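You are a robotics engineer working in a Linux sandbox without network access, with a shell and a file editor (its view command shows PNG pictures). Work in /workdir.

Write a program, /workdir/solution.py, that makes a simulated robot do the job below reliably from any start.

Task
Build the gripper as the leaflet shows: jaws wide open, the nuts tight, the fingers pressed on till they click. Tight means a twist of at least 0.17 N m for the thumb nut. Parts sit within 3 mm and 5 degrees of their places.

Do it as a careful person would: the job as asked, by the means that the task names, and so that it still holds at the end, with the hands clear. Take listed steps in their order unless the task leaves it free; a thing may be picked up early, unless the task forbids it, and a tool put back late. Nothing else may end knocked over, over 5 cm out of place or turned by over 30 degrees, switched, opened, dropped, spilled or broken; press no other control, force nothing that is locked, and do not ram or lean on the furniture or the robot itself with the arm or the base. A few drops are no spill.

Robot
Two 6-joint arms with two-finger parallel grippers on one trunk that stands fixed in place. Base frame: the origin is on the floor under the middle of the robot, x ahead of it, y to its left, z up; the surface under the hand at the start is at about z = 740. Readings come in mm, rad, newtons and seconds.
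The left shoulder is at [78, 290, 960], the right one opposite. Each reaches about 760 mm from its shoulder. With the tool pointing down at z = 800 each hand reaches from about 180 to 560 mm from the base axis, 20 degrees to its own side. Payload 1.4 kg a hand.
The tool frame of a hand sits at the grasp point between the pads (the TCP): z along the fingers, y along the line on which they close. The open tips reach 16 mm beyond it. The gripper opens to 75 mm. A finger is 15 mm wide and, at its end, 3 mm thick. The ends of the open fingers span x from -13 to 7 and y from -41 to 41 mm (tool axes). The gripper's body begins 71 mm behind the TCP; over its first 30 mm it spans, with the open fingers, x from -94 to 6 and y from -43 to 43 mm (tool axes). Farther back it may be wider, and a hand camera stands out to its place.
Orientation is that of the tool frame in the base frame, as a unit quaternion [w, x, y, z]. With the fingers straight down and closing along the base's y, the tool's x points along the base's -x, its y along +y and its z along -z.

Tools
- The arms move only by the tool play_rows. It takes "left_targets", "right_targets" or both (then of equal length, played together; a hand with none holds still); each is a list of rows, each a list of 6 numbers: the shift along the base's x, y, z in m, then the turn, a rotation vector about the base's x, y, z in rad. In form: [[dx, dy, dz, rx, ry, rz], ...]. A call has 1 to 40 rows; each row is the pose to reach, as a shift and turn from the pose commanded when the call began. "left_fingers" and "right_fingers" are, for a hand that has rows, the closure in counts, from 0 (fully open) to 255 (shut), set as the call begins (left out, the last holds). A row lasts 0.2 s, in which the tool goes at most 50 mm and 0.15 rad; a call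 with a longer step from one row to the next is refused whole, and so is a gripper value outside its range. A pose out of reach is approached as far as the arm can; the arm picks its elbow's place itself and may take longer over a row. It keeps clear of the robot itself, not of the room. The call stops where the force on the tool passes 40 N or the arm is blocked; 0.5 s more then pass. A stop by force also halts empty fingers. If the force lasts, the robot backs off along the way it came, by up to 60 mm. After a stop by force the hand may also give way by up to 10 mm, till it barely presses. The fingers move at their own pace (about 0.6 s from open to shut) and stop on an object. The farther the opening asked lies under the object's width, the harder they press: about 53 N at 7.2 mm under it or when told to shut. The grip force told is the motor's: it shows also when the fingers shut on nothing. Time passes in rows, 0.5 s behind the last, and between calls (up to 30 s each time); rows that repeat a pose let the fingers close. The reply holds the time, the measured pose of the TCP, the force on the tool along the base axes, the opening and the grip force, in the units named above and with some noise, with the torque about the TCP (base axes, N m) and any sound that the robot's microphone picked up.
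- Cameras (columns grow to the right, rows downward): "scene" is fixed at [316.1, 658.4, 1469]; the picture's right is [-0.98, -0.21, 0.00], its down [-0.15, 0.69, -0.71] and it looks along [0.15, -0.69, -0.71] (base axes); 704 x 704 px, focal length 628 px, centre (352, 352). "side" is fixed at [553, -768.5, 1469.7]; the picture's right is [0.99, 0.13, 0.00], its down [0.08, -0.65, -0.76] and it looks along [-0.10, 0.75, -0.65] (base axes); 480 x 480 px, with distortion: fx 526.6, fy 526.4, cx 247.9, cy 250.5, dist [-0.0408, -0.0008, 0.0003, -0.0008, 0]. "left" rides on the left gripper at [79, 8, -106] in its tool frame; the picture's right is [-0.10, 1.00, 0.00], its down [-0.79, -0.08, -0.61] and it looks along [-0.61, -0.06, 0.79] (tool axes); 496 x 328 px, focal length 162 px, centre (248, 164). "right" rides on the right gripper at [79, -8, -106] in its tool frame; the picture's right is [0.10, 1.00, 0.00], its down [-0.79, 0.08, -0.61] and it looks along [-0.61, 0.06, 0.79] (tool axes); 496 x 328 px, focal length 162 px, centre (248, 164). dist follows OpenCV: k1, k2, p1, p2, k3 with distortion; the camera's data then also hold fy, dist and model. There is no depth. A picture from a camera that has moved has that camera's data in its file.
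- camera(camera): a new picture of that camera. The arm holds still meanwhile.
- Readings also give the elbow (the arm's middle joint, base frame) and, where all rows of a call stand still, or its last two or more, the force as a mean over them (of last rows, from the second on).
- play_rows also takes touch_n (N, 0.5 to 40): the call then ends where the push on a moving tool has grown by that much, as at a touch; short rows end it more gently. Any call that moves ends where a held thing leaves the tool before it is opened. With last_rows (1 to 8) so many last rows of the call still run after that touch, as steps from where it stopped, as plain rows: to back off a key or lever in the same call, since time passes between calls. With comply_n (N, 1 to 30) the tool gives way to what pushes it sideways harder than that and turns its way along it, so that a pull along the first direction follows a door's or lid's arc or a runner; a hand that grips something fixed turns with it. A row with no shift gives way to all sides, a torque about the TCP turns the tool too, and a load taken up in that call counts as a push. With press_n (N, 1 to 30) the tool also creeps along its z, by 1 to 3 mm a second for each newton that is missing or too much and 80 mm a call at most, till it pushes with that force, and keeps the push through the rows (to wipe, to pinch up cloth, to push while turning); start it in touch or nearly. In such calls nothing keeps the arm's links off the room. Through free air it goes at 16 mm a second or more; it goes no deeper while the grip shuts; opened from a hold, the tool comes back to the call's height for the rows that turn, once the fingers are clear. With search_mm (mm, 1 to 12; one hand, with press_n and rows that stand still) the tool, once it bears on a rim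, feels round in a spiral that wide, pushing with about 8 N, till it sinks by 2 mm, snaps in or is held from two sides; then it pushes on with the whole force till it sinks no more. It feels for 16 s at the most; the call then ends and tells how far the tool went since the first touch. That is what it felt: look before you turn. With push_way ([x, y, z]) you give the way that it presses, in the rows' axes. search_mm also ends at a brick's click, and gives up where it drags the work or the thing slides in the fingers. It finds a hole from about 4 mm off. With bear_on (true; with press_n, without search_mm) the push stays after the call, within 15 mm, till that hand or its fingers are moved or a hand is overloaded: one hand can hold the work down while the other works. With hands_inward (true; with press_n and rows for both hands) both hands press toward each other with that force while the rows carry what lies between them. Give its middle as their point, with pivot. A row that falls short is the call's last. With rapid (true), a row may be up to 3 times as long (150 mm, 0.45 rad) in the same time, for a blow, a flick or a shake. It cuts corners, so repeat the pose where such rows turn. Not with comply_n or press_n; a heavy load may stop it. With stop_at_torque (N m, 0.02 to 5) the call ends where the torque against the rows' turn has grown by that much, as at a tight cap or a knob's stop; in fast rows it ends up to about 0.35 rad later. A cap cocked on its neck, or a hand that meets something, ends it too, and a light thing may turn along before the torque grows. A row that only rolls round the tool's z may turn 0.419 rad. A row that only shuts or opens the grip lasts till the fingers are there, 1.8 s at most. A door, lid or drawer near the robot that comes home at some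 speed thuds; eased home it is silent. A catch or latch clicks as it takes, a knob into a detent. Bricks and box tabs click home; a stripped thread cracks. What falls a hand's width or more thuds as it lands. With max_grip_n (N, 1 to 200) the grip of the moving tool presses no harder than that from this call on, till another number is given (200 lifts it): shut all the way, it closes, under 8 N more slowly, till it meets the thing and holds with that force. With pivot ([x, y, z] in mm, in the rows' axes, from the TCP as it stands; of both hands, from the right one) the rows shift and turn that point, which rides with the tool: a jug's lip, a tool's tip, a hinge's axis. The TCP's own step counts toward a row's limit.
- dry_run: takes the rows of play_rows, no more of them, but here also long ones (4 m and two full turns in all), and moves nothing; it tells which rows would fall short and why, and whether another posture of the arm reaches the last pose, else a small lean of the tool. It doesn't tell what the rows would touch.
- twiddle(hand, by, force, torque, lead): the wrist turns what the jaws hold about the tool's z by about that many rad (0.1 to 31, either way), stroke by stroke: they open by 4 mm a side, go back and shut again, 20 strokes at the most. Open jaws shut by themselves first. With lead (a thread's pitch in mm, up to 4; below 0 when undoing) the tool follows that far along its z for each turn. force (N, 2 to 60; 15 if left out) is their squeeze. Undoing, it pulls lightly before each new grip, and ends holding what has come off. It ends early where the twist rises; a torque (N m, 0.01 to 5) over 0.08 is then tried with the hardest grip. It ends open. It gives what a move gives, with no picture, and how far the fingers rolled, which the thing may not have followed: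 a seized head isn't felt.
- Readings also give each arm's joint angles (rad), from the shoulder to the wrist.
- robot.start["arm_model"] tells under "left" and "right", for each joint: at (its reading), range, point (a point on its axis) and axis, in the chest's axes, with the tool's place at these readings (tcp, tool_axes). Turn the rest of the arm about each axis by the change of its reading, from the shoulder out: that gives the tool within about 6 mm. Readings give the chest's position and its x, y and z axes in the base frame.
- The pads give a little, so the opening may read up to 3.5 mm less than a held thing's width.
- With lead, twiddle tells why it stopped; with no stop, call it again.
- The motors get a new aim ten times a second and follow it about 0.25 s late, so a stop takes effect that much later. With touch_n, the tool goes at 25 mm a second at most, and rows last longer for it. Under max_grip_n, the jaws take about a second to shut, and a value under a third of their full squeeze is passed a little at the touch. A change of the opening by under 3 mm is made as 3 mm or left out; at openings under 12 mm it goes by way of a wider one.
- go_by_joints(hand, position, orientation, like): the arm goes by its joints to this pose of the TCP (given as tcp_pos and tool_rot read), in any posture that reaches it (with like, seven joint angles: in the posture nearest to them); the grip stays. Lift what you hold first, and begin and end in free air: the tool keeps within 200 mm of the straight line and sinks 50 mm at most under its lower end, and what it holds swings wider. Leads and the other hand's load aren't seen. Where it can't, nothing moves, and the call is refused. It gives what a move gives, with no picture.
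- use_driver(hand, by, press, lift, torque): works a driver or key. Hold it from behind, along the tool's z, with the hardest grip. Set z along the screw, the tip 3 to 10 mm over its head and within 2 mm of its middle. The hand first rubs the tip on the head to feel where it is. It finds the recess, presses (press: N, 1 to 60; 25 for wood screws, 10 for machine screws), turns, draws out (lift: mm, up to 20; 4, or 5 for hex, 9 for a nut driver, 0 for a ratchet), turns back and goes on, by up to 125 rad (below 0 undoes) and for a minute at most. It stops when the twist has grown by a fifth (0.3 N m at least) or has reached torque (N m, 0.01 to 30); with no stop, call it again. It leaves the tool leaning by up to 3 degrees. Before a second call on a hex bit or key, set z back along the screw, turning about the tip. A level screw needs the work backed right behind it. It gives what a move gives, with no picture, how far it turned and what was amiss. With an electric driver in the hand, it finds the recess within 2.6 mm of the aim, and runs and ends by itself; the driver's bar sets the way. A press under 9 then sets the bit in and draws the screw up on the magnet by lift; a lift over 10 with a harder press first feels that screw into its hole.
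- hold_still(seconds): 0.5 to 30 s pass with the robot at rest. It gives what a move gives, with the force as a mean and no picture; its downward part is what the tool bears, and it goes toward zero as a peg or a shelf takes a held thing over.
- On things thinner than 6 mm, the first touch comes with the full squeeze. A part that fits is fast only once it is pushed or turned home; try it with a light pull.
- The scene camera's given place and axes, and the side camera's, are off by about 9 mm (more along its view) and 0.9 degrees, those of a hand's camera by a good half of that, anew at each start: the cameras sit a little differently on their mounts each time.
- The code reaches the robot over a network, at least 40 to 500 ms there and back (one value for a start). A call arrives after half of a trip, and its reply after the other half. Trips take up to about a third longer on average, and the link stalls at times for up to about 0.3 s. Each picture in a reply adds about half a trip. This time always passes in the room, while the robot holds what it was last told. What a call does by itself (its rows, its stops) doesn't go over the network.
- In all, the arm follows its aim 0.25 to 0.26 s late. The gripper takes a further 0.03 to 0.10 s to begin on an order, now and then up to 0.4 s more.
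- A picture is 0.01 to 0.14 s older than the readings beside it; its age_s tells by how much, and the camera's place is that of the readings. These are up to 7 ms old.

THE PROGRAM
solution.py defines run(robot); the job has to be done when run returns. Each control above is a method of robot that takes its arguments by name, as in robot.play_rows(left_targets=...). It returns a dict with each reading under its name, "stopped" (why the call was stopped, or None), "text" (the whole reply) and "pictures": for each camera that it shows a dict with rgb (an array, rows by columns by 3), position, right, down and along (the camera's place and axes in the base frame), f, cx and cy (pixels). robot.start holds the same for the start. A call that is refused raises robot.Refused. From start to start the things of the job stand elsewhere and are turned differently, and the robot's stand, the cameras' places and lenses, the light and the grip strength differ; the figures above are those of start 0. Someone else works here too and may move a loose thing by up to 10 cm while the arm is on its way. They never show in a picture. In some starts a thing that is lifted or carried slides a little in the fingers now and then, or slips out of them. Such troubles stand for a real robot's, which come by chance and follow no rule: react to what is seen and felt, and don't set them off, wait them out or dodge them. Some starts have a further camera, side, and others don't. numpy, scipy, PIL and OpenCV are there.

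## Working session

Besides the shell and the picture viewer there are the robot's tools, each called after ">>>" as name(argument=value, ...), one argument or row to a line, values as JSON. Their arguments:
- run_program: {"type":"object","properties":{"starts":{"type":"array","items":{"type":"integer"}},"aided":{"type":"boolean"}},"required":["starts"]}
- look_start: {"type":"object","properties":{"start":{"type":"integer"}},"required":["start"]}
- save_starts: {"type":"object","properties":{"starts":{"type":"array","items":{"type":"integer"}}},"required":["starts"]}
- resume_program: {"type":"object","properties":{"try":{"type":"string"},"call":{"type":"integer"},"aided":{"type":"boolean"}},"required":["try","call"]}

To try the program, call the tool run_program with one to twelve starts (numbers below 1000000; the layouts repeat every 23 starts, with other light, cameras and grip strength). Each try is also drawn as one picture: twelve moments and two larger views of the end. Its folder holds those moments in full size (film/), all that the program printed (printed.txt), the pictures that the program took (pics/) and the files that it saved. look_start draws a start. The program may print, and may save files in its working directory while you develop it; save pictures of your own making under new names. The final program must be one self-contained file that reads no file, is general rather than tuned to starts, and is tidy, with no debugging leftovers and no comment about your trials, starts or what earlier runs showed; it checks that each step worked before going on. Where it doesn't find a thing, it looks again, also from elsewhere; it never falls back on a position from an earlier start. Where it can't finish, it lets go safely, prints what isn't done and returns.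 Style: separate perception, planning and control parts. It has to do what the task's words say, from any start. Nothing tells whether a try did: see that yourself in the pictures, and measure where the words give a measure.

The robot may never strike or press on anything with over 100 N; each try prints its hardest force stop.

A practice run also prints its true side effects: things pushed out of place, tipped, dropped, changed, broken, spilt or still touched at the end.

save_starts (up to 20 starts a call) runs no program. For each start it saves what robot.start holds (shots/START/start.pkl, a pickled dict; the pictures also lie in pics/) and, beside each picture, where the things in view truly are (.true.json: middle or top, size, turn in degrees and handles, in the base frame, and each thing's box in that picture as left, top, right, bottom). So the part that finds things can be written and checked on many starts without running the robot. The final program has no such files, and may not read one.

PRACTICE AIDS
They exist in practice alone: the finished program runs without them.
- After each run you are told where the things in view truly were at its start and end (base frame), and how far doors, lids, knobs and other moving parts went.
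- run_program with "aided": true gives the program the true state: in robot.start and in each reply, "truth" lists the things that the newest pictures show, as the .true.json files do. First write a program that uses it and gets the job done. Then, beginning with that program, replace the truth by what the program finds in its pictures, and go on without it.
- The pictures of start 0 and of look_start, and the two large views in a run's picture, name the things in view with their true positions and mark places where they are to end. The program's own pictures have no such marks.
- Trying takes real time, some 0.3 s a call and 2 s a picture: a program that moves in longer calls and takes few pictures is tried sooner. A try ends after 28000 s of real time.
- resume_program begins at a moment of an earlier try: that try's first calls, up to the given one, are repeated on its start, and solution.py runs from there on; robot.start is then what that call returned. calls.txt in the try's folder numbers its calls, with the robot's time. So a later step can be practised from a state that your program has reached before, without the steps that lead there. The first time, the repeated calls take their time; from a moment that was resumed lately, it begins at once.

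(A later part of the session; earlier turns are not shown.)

View /workdir/v/a.png

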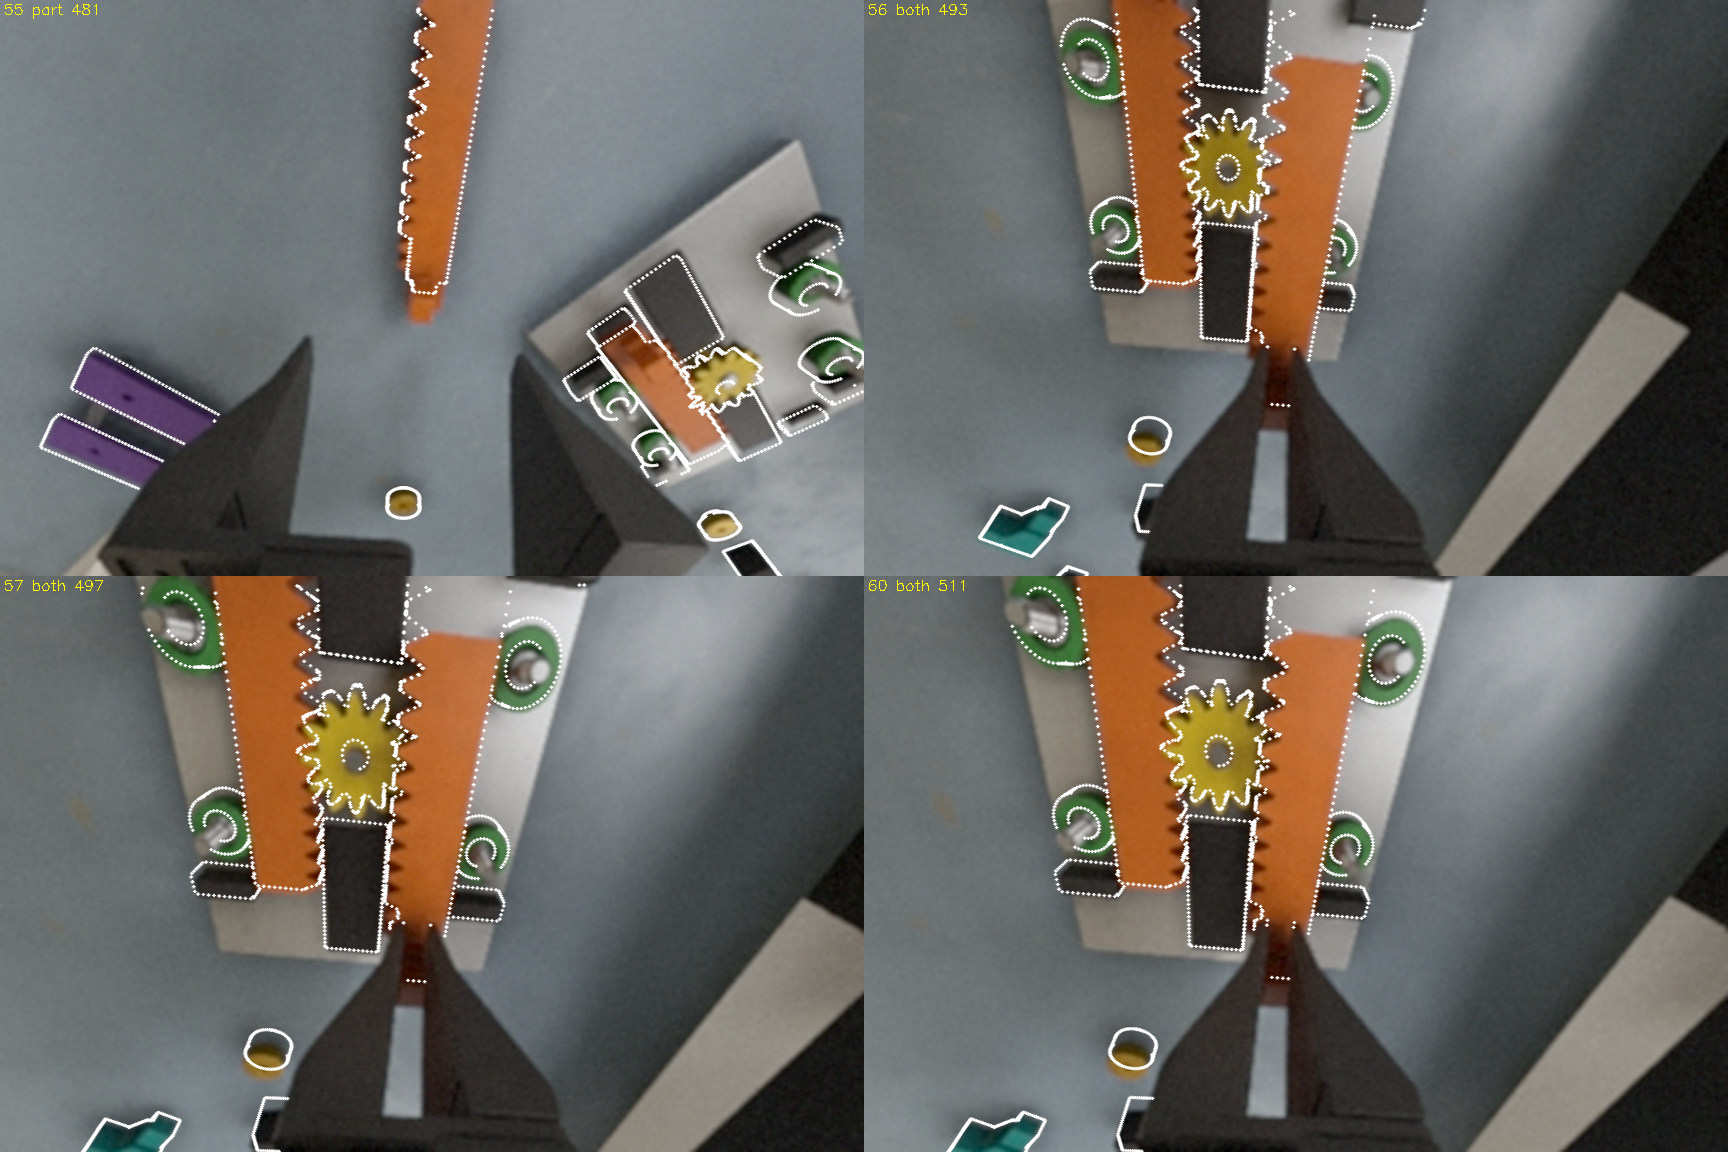

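```bash
cd /workdir; wc -l src/*.py; cat src/10_geometry.py src/20_shape.py src/30_parts.py
```

```text
    96 src/10_geometry.py
   169 src/20_shape.py
   133 src/30_parts.py
    66 src/35_kinematics.py
   239 src/40_vision.py
   177 src/45_detect.py
   263 src/50_world.py
   286 src/55_plan.py
   169 src/60_arm.py
   270 src/70_skills.py
   270 src/75_fitting.py
   234 src/80_job.py
  2372 total
import itertools
import math

import cv2
import numpy as np
from scipy.linalg import block_diag
from scipy.spatial.transform import Rotation

# ======================================================================================
# Geometry: poses are 4x4 matrices, lengths are in mm, angles in rad.
# ======================================================================================

TABLE_Z = 740.0
UP = np.array([0.0, 0.0, 1.0])
DEG = math.pi / 180
norm = np.linalg.norm


def rot_x(a):
    c, s = math.cos(a), math.sin(a)
    return np.array([[1, 0, 0], [0, c, -s], [0, s, c]])


def rot_y(a):
    c, s = math.cos(a), math.sin(a)
    return np.array([[c, 0, s], [0, 1, 0], [-s, 0, c]])


def rot_z(a):
    c, s = math.cos(a), math.sin(a)
    return np.array([[c, -s, 0], [s, c, 0], [0, 0, 1]])


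def rot_exp(vector):
    return cv2.Rodrigues(np.asarray(vector, float))[0]


def rot_log(matrix):
    return Rotation.from_matrix(matrix).as_rotvec()


def pose(position=(0, 0, 0), rotation=None):
    result = np.eye(4)
    result[:3, 3] = position
    if rotation is not None:
        result[:3, :3] = rotation
    return result


def inverse(frame):
    return pose(-frame[:3, :3].T @ frame[:3, 3], frame[:3, :3].T)


def apply(frame, points):
    return np.asarray(points, float) @ frame[:3, :3].T + frame[:3, 3]


def shifted(frame, offset):
    return pose(frame[:3, 3] + offset, frame[:3, :3])


def raised(frame, height):
    return shifted(frame, UP * height)


def twist(vector):
    """The pose made of a shift (first three numbers) and a rotation vector."""
    return pose(vector[:3], rot_exp(vector[3:]))


def untwist(frame):
    return np.r_[frame[:3, 3], rot_log(frame[:3, :3])]


def blend(start, end, share):
    turn = rot_log(end[:3, :3] @ start[:3, :3].T)
    return pose(start[:3, 3] + (end[:3, 3] - start[:3, 3]) * share, rot_exp(turn * share) @ start[:3, :3])


def heading(vector):
    return math.atan2(vector[1], vector[0])


def wrap(angle, period=2 * math.pi):
    return (angle + period / 2) % period - period / 2


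def gap(first, second):
    """Horizontal distance between two poses."""
    return norm(first[:2, 3] - second[:2, 3])


def ramp(value, low, high):
    return np.clip((value - low) / (high - low), 0, 1)


# ======================================================================================
# Shapes: unions of prisms and upright cylinders that can be ray-cast and outlined.
# ======================================================================================

MATERIALS = ("table", "steel", "plate", "gripper", "dark", "green", "yellow", "brass", "orange", "purple", "teal")
MATERIAL = {name: index for index, name in enumerate(MATERIALS)}
MAX_PLANES = 8


class Shape:
    def __init__(self, material, spacing=1.5):
        self.material, self.spacing = material, spacing
        self._prisms, self._cylinders, self._edges = [], [], []
        self.solids = []

    def _count(self, length, spacing):
        return max(1, int(length / spacing + 0.377))

    def _add_edge(self, start, end, material):
        length = norm(end - start)
        count = self._count(length, self.spacing)
        for share in (np.arange(count) + 0.5) / count:
            self._edges.append(np.r_[start + (end - start) * share, (end - start) / length, material])

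    def _add_circle(self, x, y, radius, z, material):
        count = self._count(2 * math.pi * radius, self.spacing)
        for angle in np.arange(count) * 2 * math.pi / count:
            c, s = math.cos(angle), math.sin(angle)
            self._edges.append(np.array([x + radius * c, y + radius * s, z, -s, c, 0, material]))

    def loft(self, bottom, top, material=None):
        """The convex solid between two polygons whose corners correspond."""
        material = MATERIAL[material or self.material]
        bottom, top = np.array(bottom, float), np.array(top, float)
        middle, planes = (bottom.mean(0) + top.mean(0)) / 2, []
        faces = [bottom[:3], top[:3]] + [(bottom[i - 1], bottom[i], top[i]) for i in range(len(top))]
        for a, b, c in faces:
            normal = np.cross(b - a, c - a)
            normal *= np.sign(normal @ (a - middle)) / norm(normal)
            planes.append(np.r_[normal, normal @ a])
        for i in range(len(top)):
            for start, end in ((top[i - 1], top[i]), (bottom[i - 1], bottom[i]), (bottom[i], top[i])):
                self._add_edge(start, end, material)
        self._prisms.append((planes + planes[:1] * (MAX_PLANES - len(planes)), material))
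        self.solids.append((np.r_[bottom, top], material))
        return self

    def prism(self, polygon, low, high, frame=np.eye(4), material=None):
        """A convex polygon, drawn out along the z axis of `frame`."""
        return self.loft(*(apply(frame, [(x, y, z) for x, y in polygon]) for z in (low, high)), material)

    def box(self, x0, x1, y0, y1, z0, z1, **options):
        return self.prism([(x0, y0), (x1, y0), (x1, y1), (x0, y1)], z0, z1, **options)

    def cylinder(self, x, y, radius, low, high, material=None):
        material = MATERIAL[material or self.material]
        self._cylinders.append((x, y, radius, low, high, material))
        for z in (low, high):
            self._add_circle(x, y, radius, z, material)
        corners = [(x + radius * math.cos(a), y + radius * math.sin(a), z) for a in np.arange(16) * math.pi / 8 for z in (low, high)]
        self.solids.append((np.array(corners), material))
        return self

    def hole(self, x, y, radius, z):
        """The rim of a bore; it is outlined but hides nothing."""
        self._add_circle(x, y, radius, z, -1)
        return self

    def finish(self):
        self.planes = np.array([p for p, _ in self._prisms]).reshape(-1, MAX_PLANES, 4)
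        self.cylinders = np.array(self._cylinders).reshape(-1, 6)
        self.materials = np.array([m for _, m in self._prisms] + [c[5] for c in self._cylinders])
        self.edges, self.corners = np.array(self._edges), np.concatenate([corners for corners, _ in self.solids])
        self.low, self.high = self.corners.min(0), self.corners.max(0)
        self.middle = (self.low + self.high) / 2
        self.radius = norm(self.corners - self.middle, axis=1).max() + 1
        return self

    def outline(self, eye):
        """Rows of point, direction and material along all edges, with the cylinders' contours as seen from `eye`."""
        rows = [self.edges]
        for x, y, radius, low, high, material in self.cylinders:
            towards = eye[:2] - (x, y)
            spread = math.acos(min(1, radius / max(norm(towards), 1e-6)))
            count = self._count(high - low, self.spacing)
            for angle in (heading(towards) + spread, heading(towards) - spread):
                line = np.tile([x + radius * math.cos(angle), y + radius * math.sin(angle), 0, 0, 0, 1, material], (count, 1))
                line[:, 2] = low + (high - low) * (np.arange(count) + 0.5) / count
                rows.append(line)
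        return np.concatenate(rows)

    def cast(self, eye, rays, shrink=0.0):
        """For rays from `eye`: the multiple of each ray at which it first hits, and the material and normal there."""
        depths, normals = [], []
        if len(self.planes):
            along = (rays @ self.planes[:, :, :3].reshape(-1, 3).T).reshape(len(rays), -1, MAX_PLANES)
            along[np.abs(along) < 1e-9] = 1e-9
            cross = (self.planes[:, :, 3] - shrink - self.planes[:, :, :3] @ eye) / along
            entries = np.where(along < 0, cross, -np.inf)
            enter, leave = entries.max(2), np.where(along > 0, cross, np.inf).min(2)
            depths.append(np.where((enter < leave) & (enter > 0), enter, np.inf))
            normals.append(self.planes[np.arange(len(self.planes)), entries.argmax(2), :3])
        if len(self.cylinders):
            offset, radius = eye[:2] - self.cylinders[:, :2], self.cylinders[:, 2] - shrink
            a = (rays[:, :2] ** 2).sum(1)[:, None] + 1e-12
            b = rays[:, :2] @ offset.T
            square = b * b - a * ((offset ** 2).sum(1) - radius ** 2)
            root = np.sqrt(np.maximum(square, 0))
            caps = (self.cylinders[:, 3:5] + (shrink, -shrink) - eye[2]) / (rays[:, 2, None, None] + 1e-12)
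            wall = (-b - root) / a
            enter, leave = np.maximum(wall, caps.min(2)), np.minimum((-b + root) / a, caps.max(2))
            depths.append(np.where((square > 0) & (enter < leave) & (enter > 0), enter, np.inf))
            normal = np.zeros(enter.shape + (3,))
            normal[..., :2] = (offset + wall[..., None] * rays[:, None, :2]) / radius[:, None]
            normal[enter > wall] = UP
            normals.append(normal)
        depths, normals = np.concatenate(depths, 1), np.concatenate(normals, 1)
        rows, first = np.arange(len(rays)), depths.argmin(1)
        return depths[rows, first], self.materials[first], normals[rows, first]


def cast_rays(bodies, eye, rays, shrink=0.0):
    """Ray-cast a list of (shape, pose): depth, material, normal and index of the body hit (-1 for none)."""
    depth, material = np.full(len(rays), np.inf), np.zeros(len(rays), int)
    normal, owner = np.zeros((len(rays), 3)), np.full(len(rays), -1)
    units = rays / norm(rays, axis=1)[:, None]
    for index, (shape, frame) in enumerate(bodies):
        centre = apply(frame, shape.middle) - eye
        near = np.flatnonzero(centre @ centre - np.maximum(units @ centre, 0) ** 2 < shape.radius ** 2)
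        if not len(near):
            continue
        hit, kind, facing = shape.cast(apply(inverse(frame), eye), rays[near] @ frame[:3, :3], shrink)
        closer = hit < depth[near]
        rows = near[closer]
        depth[rows], material[rows], owner[rows] = hit[closer], kind[closer], index
        normal[rows] = facing[closer] @ frame[:3, :3].T
    return depth, material, normal, owner


def grown(mask, pixels):
    return cv2.dilate(mask, cv2.getStructuringElement(cv2.MORPH_ELLIPSE, (2 * pixels + 1,) * 2))


class Terrain:
    """A map of the heights of some bodies over the table, one cell a millimetre."""

    ORIGIN, SIZE = np.array([0.0, -800.0]), (1000, 1600)

    def __init__(self, bodies):
        heights = np.zeros(self.SIZE, np.uint8)
        for corners in sorted((apply(frame, corners) for shape, frame in bodies for corners, _ in shape.solids), key=lambda c: c[:, 2].max()):
            cells = np.rint(16 * (corners[:, :2] - self.ORIGIN)[:, ::-1]).astype(np.int32)
            cv2.fillConvexPoly(heights, cv2.convexHull(cells), int(np.clip(2 * (corners[:, 2].max() - TABLE_Z), 0, 255)), cv2.LINE_8, 4)
        self._grown = {0: heights}

    def room(self, places):
        """The distance from each place on the table to the nearest body."""
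        cells = np.rint(places - self.ORIGIN).astype(int)
        return cv2.distanceTransform(np.uint8(self._grown[0] == 0), cv2.DIST_L2, 5)[cells[:, 0], cells[:, 1]]

    def clearance(self, tools, points, margin):
        """For each tool pose: the least height of the points over what lies within `margin` of them."""
        if margin not in self._grown:
            self._grown[margin] = grown(self._grown[0], margin)
        places = (tools[:, :3].astype(np.float32) @ np.c_[points, np.ones(len(points))].T.astype(np.float32))
        x, y = (np.clip(places[:, i] - self.ORIGIN[i] + 0.5, 0, self.SIZE[i] - 1).astype(int) for i in (0, 1))
        return (places[:, 2] - TABLE_Z - 0.5 * self._grown[margin][x, y]).min(1)


# ======================================================================================
# The kit and the hand. A part's frame lies in the middle of its underside as assembled.
# ======================================================================================

DECK = 12.0
STUDS = [(-27.0, -46.25), (27.0, -46.25), (27.0, 46.25), (-27.0, 46.25)]
HALF_TURN = pose(rotation=rot_z(math.pi))
TOOTH_PITCH = 2.5 * math.pi


def make_palm():
    shape = Shape("dark", 2.0).box(-88, 88, -62, 62, 0, DECK, material="plate")
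    shape.cylinder(0, 0, 4, DECK, DECK + 13.5, "steel")
    for frame in (np.eye(4), HALF_TURN):
        shape.box(24, 80, -12, 12, DECK, DECK + 4, frame=frame)
        shape.box(65.8, 72, 16.25, 35.75, DECK, DECK + 7.1, frame=frame)
        shape.box(46, 54, 38.1, 60, DECK, DECK + 12, frame=frame)
        shape.box(-54, -46, 38.1, 60, DECK, DECK + 12, frame=frame)
    for x, y in STUDS:
        shape.cylinder(x, y, 5, DECK, DECK + 12, "steel").cylinder(x, y, 3, DECK + 12, 39.7, "steel")
    return shape.finish()


def make_pinion():
    shape = Shape("yellow").cylinder(0, 0, 12, 0, 12).hole(0, 0, 4.1, 12)
    tooth = [(11.7, -2.1), (15, -1.9), (17.5, -0.6), (17.5, 0.6), (15, 1.9), (11.7, 2.1)]
    for i in range(12):
        shape.prism(tooth, 0, 12, pose(rotation=rot_z(i * 30 * DEG)))
    return shape.finish()


def make_rack():
    shape = Shape("orange", 2.0).box(-56, 56, -12, 6.5, 0, 12)
    shape.box(-55, -37, -4.8, 4.8, 12, 20).box(-51.8, -40.2, -4.8, 4.8, 20, 34.8)
    for x in -34.2 + TOOTH_PITCH * np.arange(12):
        shape.prism([(x - 3.3, 6.5), (x + 3.3, 6.5), (x + 0.8, 12), (x - 0.8, 12)], 0, 12)
    return shape.finish()


def make_finger():
    shape = Shape("teal").box(-10, 10, -21, -4.1, 0, 19).box(-5.8, 5.8, 4, 20, 38.2, 61)
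    upright = pose(rotation=np.array([[0, 0, 1], [1, 0, 0], [0, 1, 0]]))
    return shape.prism([(-4.1, 0), (21, 0), (21, 38.2), (2.9, 38.2), (-4.1, 19)], -10, 10, upright).finish()


def make_jaw(side):
    """One finger of the robot's hand; its gripping face is the plane y = 0."""
    shape = Shape("gripper", 2.5)
    levels = [(15.6, -3.5, 2.7), (4, -14.8, 5), (-8.8, -23, 6.85), (-49.4, -50.7, 23.65), (-62.4, -60, 23.8)]
    rings = [[(6, 0, z), (6, side * thick, z), (back, side * thick, z), (back, 0, z)] for z, back, thick in levels]
    for lower, upper in zip(rings, rings[1:]):
        shape.loft(lower, upper)
    return shape.finish()


PALM = make_palm()
PALM_SURROUND = Shape("steel", 50).box(-96, 96, -70, 70, 0, 30).finish()
STAND = Shape("steel", 3).box(-42, -34, -46, 46, 0, 9).box(34, 42, -46, 46, 0, 9).box(-34, 34, -5, 5, 0, 4).finish()
SHAPES = {
    "palm": PALM,
    "wheel": Shape("green", 1.2).cylinder(0, 0, 10, 0.6, 11.3).hole(0, 0, 5.2, 11.3).finish(),
    "pinion": make_pinion(),
    "rack": make_rack(),
    "keeper": Shape("purple", 2.0).box(-54, 54, -15.5, 15.5, 0, 6).hole(27, 0, 3.1, 6).hole(-27, 0, 3.1, 6).finish(),
    "nut": Shape("brass", 1.2).cylinder(0, 0, 12, 4.5, 13.9).cylinder(0, 0, 6.8, 0, 4.5).hole(0, 0, 3.1, 13.9).hole(0, 0, 3.3, 0).finish(),
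    "finger": make_finger(),
    "pad": Shape("dark").box(-10, 10, -12, 12, 0, 27.5).finish(),
}
STAND_HEIGHT, STAND_OFFSET = 9.0, 30.5


def rest(kind, rotation, lift=0.0):
    """The pose of a part that lies on the table with its middle over the origin."""
    corners = SHAPES[kind].corners @ rotation.T
    middle = rotation @ SHAPES[kind].middle
    return pose((-middle[0], -middle[1], TABLE_Z + lift - min(0, corners[:, 2].min())), rotation)


UPRIGHT, ON_FRONT, ON_BACK = np.eye(3), rot_x(-math.pi / 2), rot_x(math.pi / 2)
ON_LEFT, ON_RIGHT, UPSIDE_DOWN = rot_y(-math.pi / 2), rot_y(math.pi / 2), rot_x(math.pi)
FULL, HALF = 2 * math.pi, math.pi

# The ways in which each part can lie, upright first, each with the turn about the vertical after which it looks the same (0: round).
RESTS = {
    "palm": [(rest("palm", UPRIGHT), HALF)],
    "wheel": [(rest("wheel", UPRIGHT), 0), (rest("wheel", ON_BACK), HALF)],
    "pinion": [(rest("pinion", UPRIGHT), 30 * DEG)],
    "rack": [(rest("rack", way), FULL) for way in (UPRIGHT, ON_BACK, ON_FRONT)],
    "keeper": [(rest("keeper", UPRIGHT), HALF), (rest("keeper", UPRIGHT, STAND_HEIGHT), HALF)],
    "nut": [(rest("nut", UPRIGHT), 0), (rest("nut", UPSIDE_DOWN), 0), (rest("nut", ON_BACK), FULL)],
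    "finger": [(rest("finger", way), FULL) for way in (UPRIGHT, ON_LEFT, ON_RIGHT, ON_FRONT)],
    "pad": [(rest("pad", way), HALF) for way in (UPRIGHT, ON_LEFT, ON_BACK, UPSIDE_DOWN)],
}
# The rests in which the kit is laid out, where that is not upright on the table.
USUAL_RESTS = {"keeper": (1,), "finger": (1, 2)}

# The leaflet's steps in their order, and the places of the parts: in the palm's frame, or in that of the part that bears them.
COUNTS = {"wheel": 4, "pinion": 1, "rack": 2, "keeper": 2, "nut": 4, "finger": 2, "pad": 2}
RACK_STOP = 9.8
RACK_PLACE = pose((RACK_STOP - 1.3, 24.5, DECK), HALF_TURN[:3, :3])
PLACES = {
    "wheel": [pose((x, y, DECK)) for x, y in STUDS],
    "pinion": [pose((0, 0, DECK), rot_z(2 * DEG))],
    "rack": [RACK_PLACE, HALF_TURN @ RACK_PLACE],
    "keeper": [pose((0, y, 24.7)) for _, y in STUDS[::2]],
    "nut": [pose((x, y, 30.7)) for x, y in STUDS],
}
BEARERS = {"finger": ("rack", pose((-46, 12.5, 20))), "pad": ("finger", pose((0, 12, 38.2)))}


def turns(count):
    return [pose(rotation=rot_z(2 * math.pi * i / count)) for i in range(count)]


def flipped(kind):
    """The pose, in a part's frame, of the same part turned upside down."""
    return pose((0, 0, SHAPES[kind].high[2]), UPSIDE_DOWN)


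# The turns in a part's own frame after which it is the same part.
SYMMETRIES = {kind: turns(count) for kind, count in dict(palm=2, wheel=24, pinion=12, rack=1, keeper=2, nut=24, finger=1, pad=2).items()}

JAWS = {side: make_jaw(side) for side in (1, -1)}
SLIDES = {side: Shape("gripper", 2.5).box(-30, 6, *sorted((23.8 * side, -34.8 * side)), -69.7, -63.1).finish() for side in (1, -1)}
HAND_BODY = Shape("steel").box(-94, -2, -60, 60, -125, -72).finish()


def hand_bodies(side, opening, tool=np.eye(4)):
    """The parts of a hand that its own camera sees; `side` is 1 for the left hand and -1 for the right."""
    jaws = [(JAWS[s], tool @ pose((0, s * opening / 2, 0))) for s in (1, -1)]
    return jaws + [(SLIDES[side], tool @ pose((0, side * opening / 2, 0))), (HAND_BODY, tool)]
```

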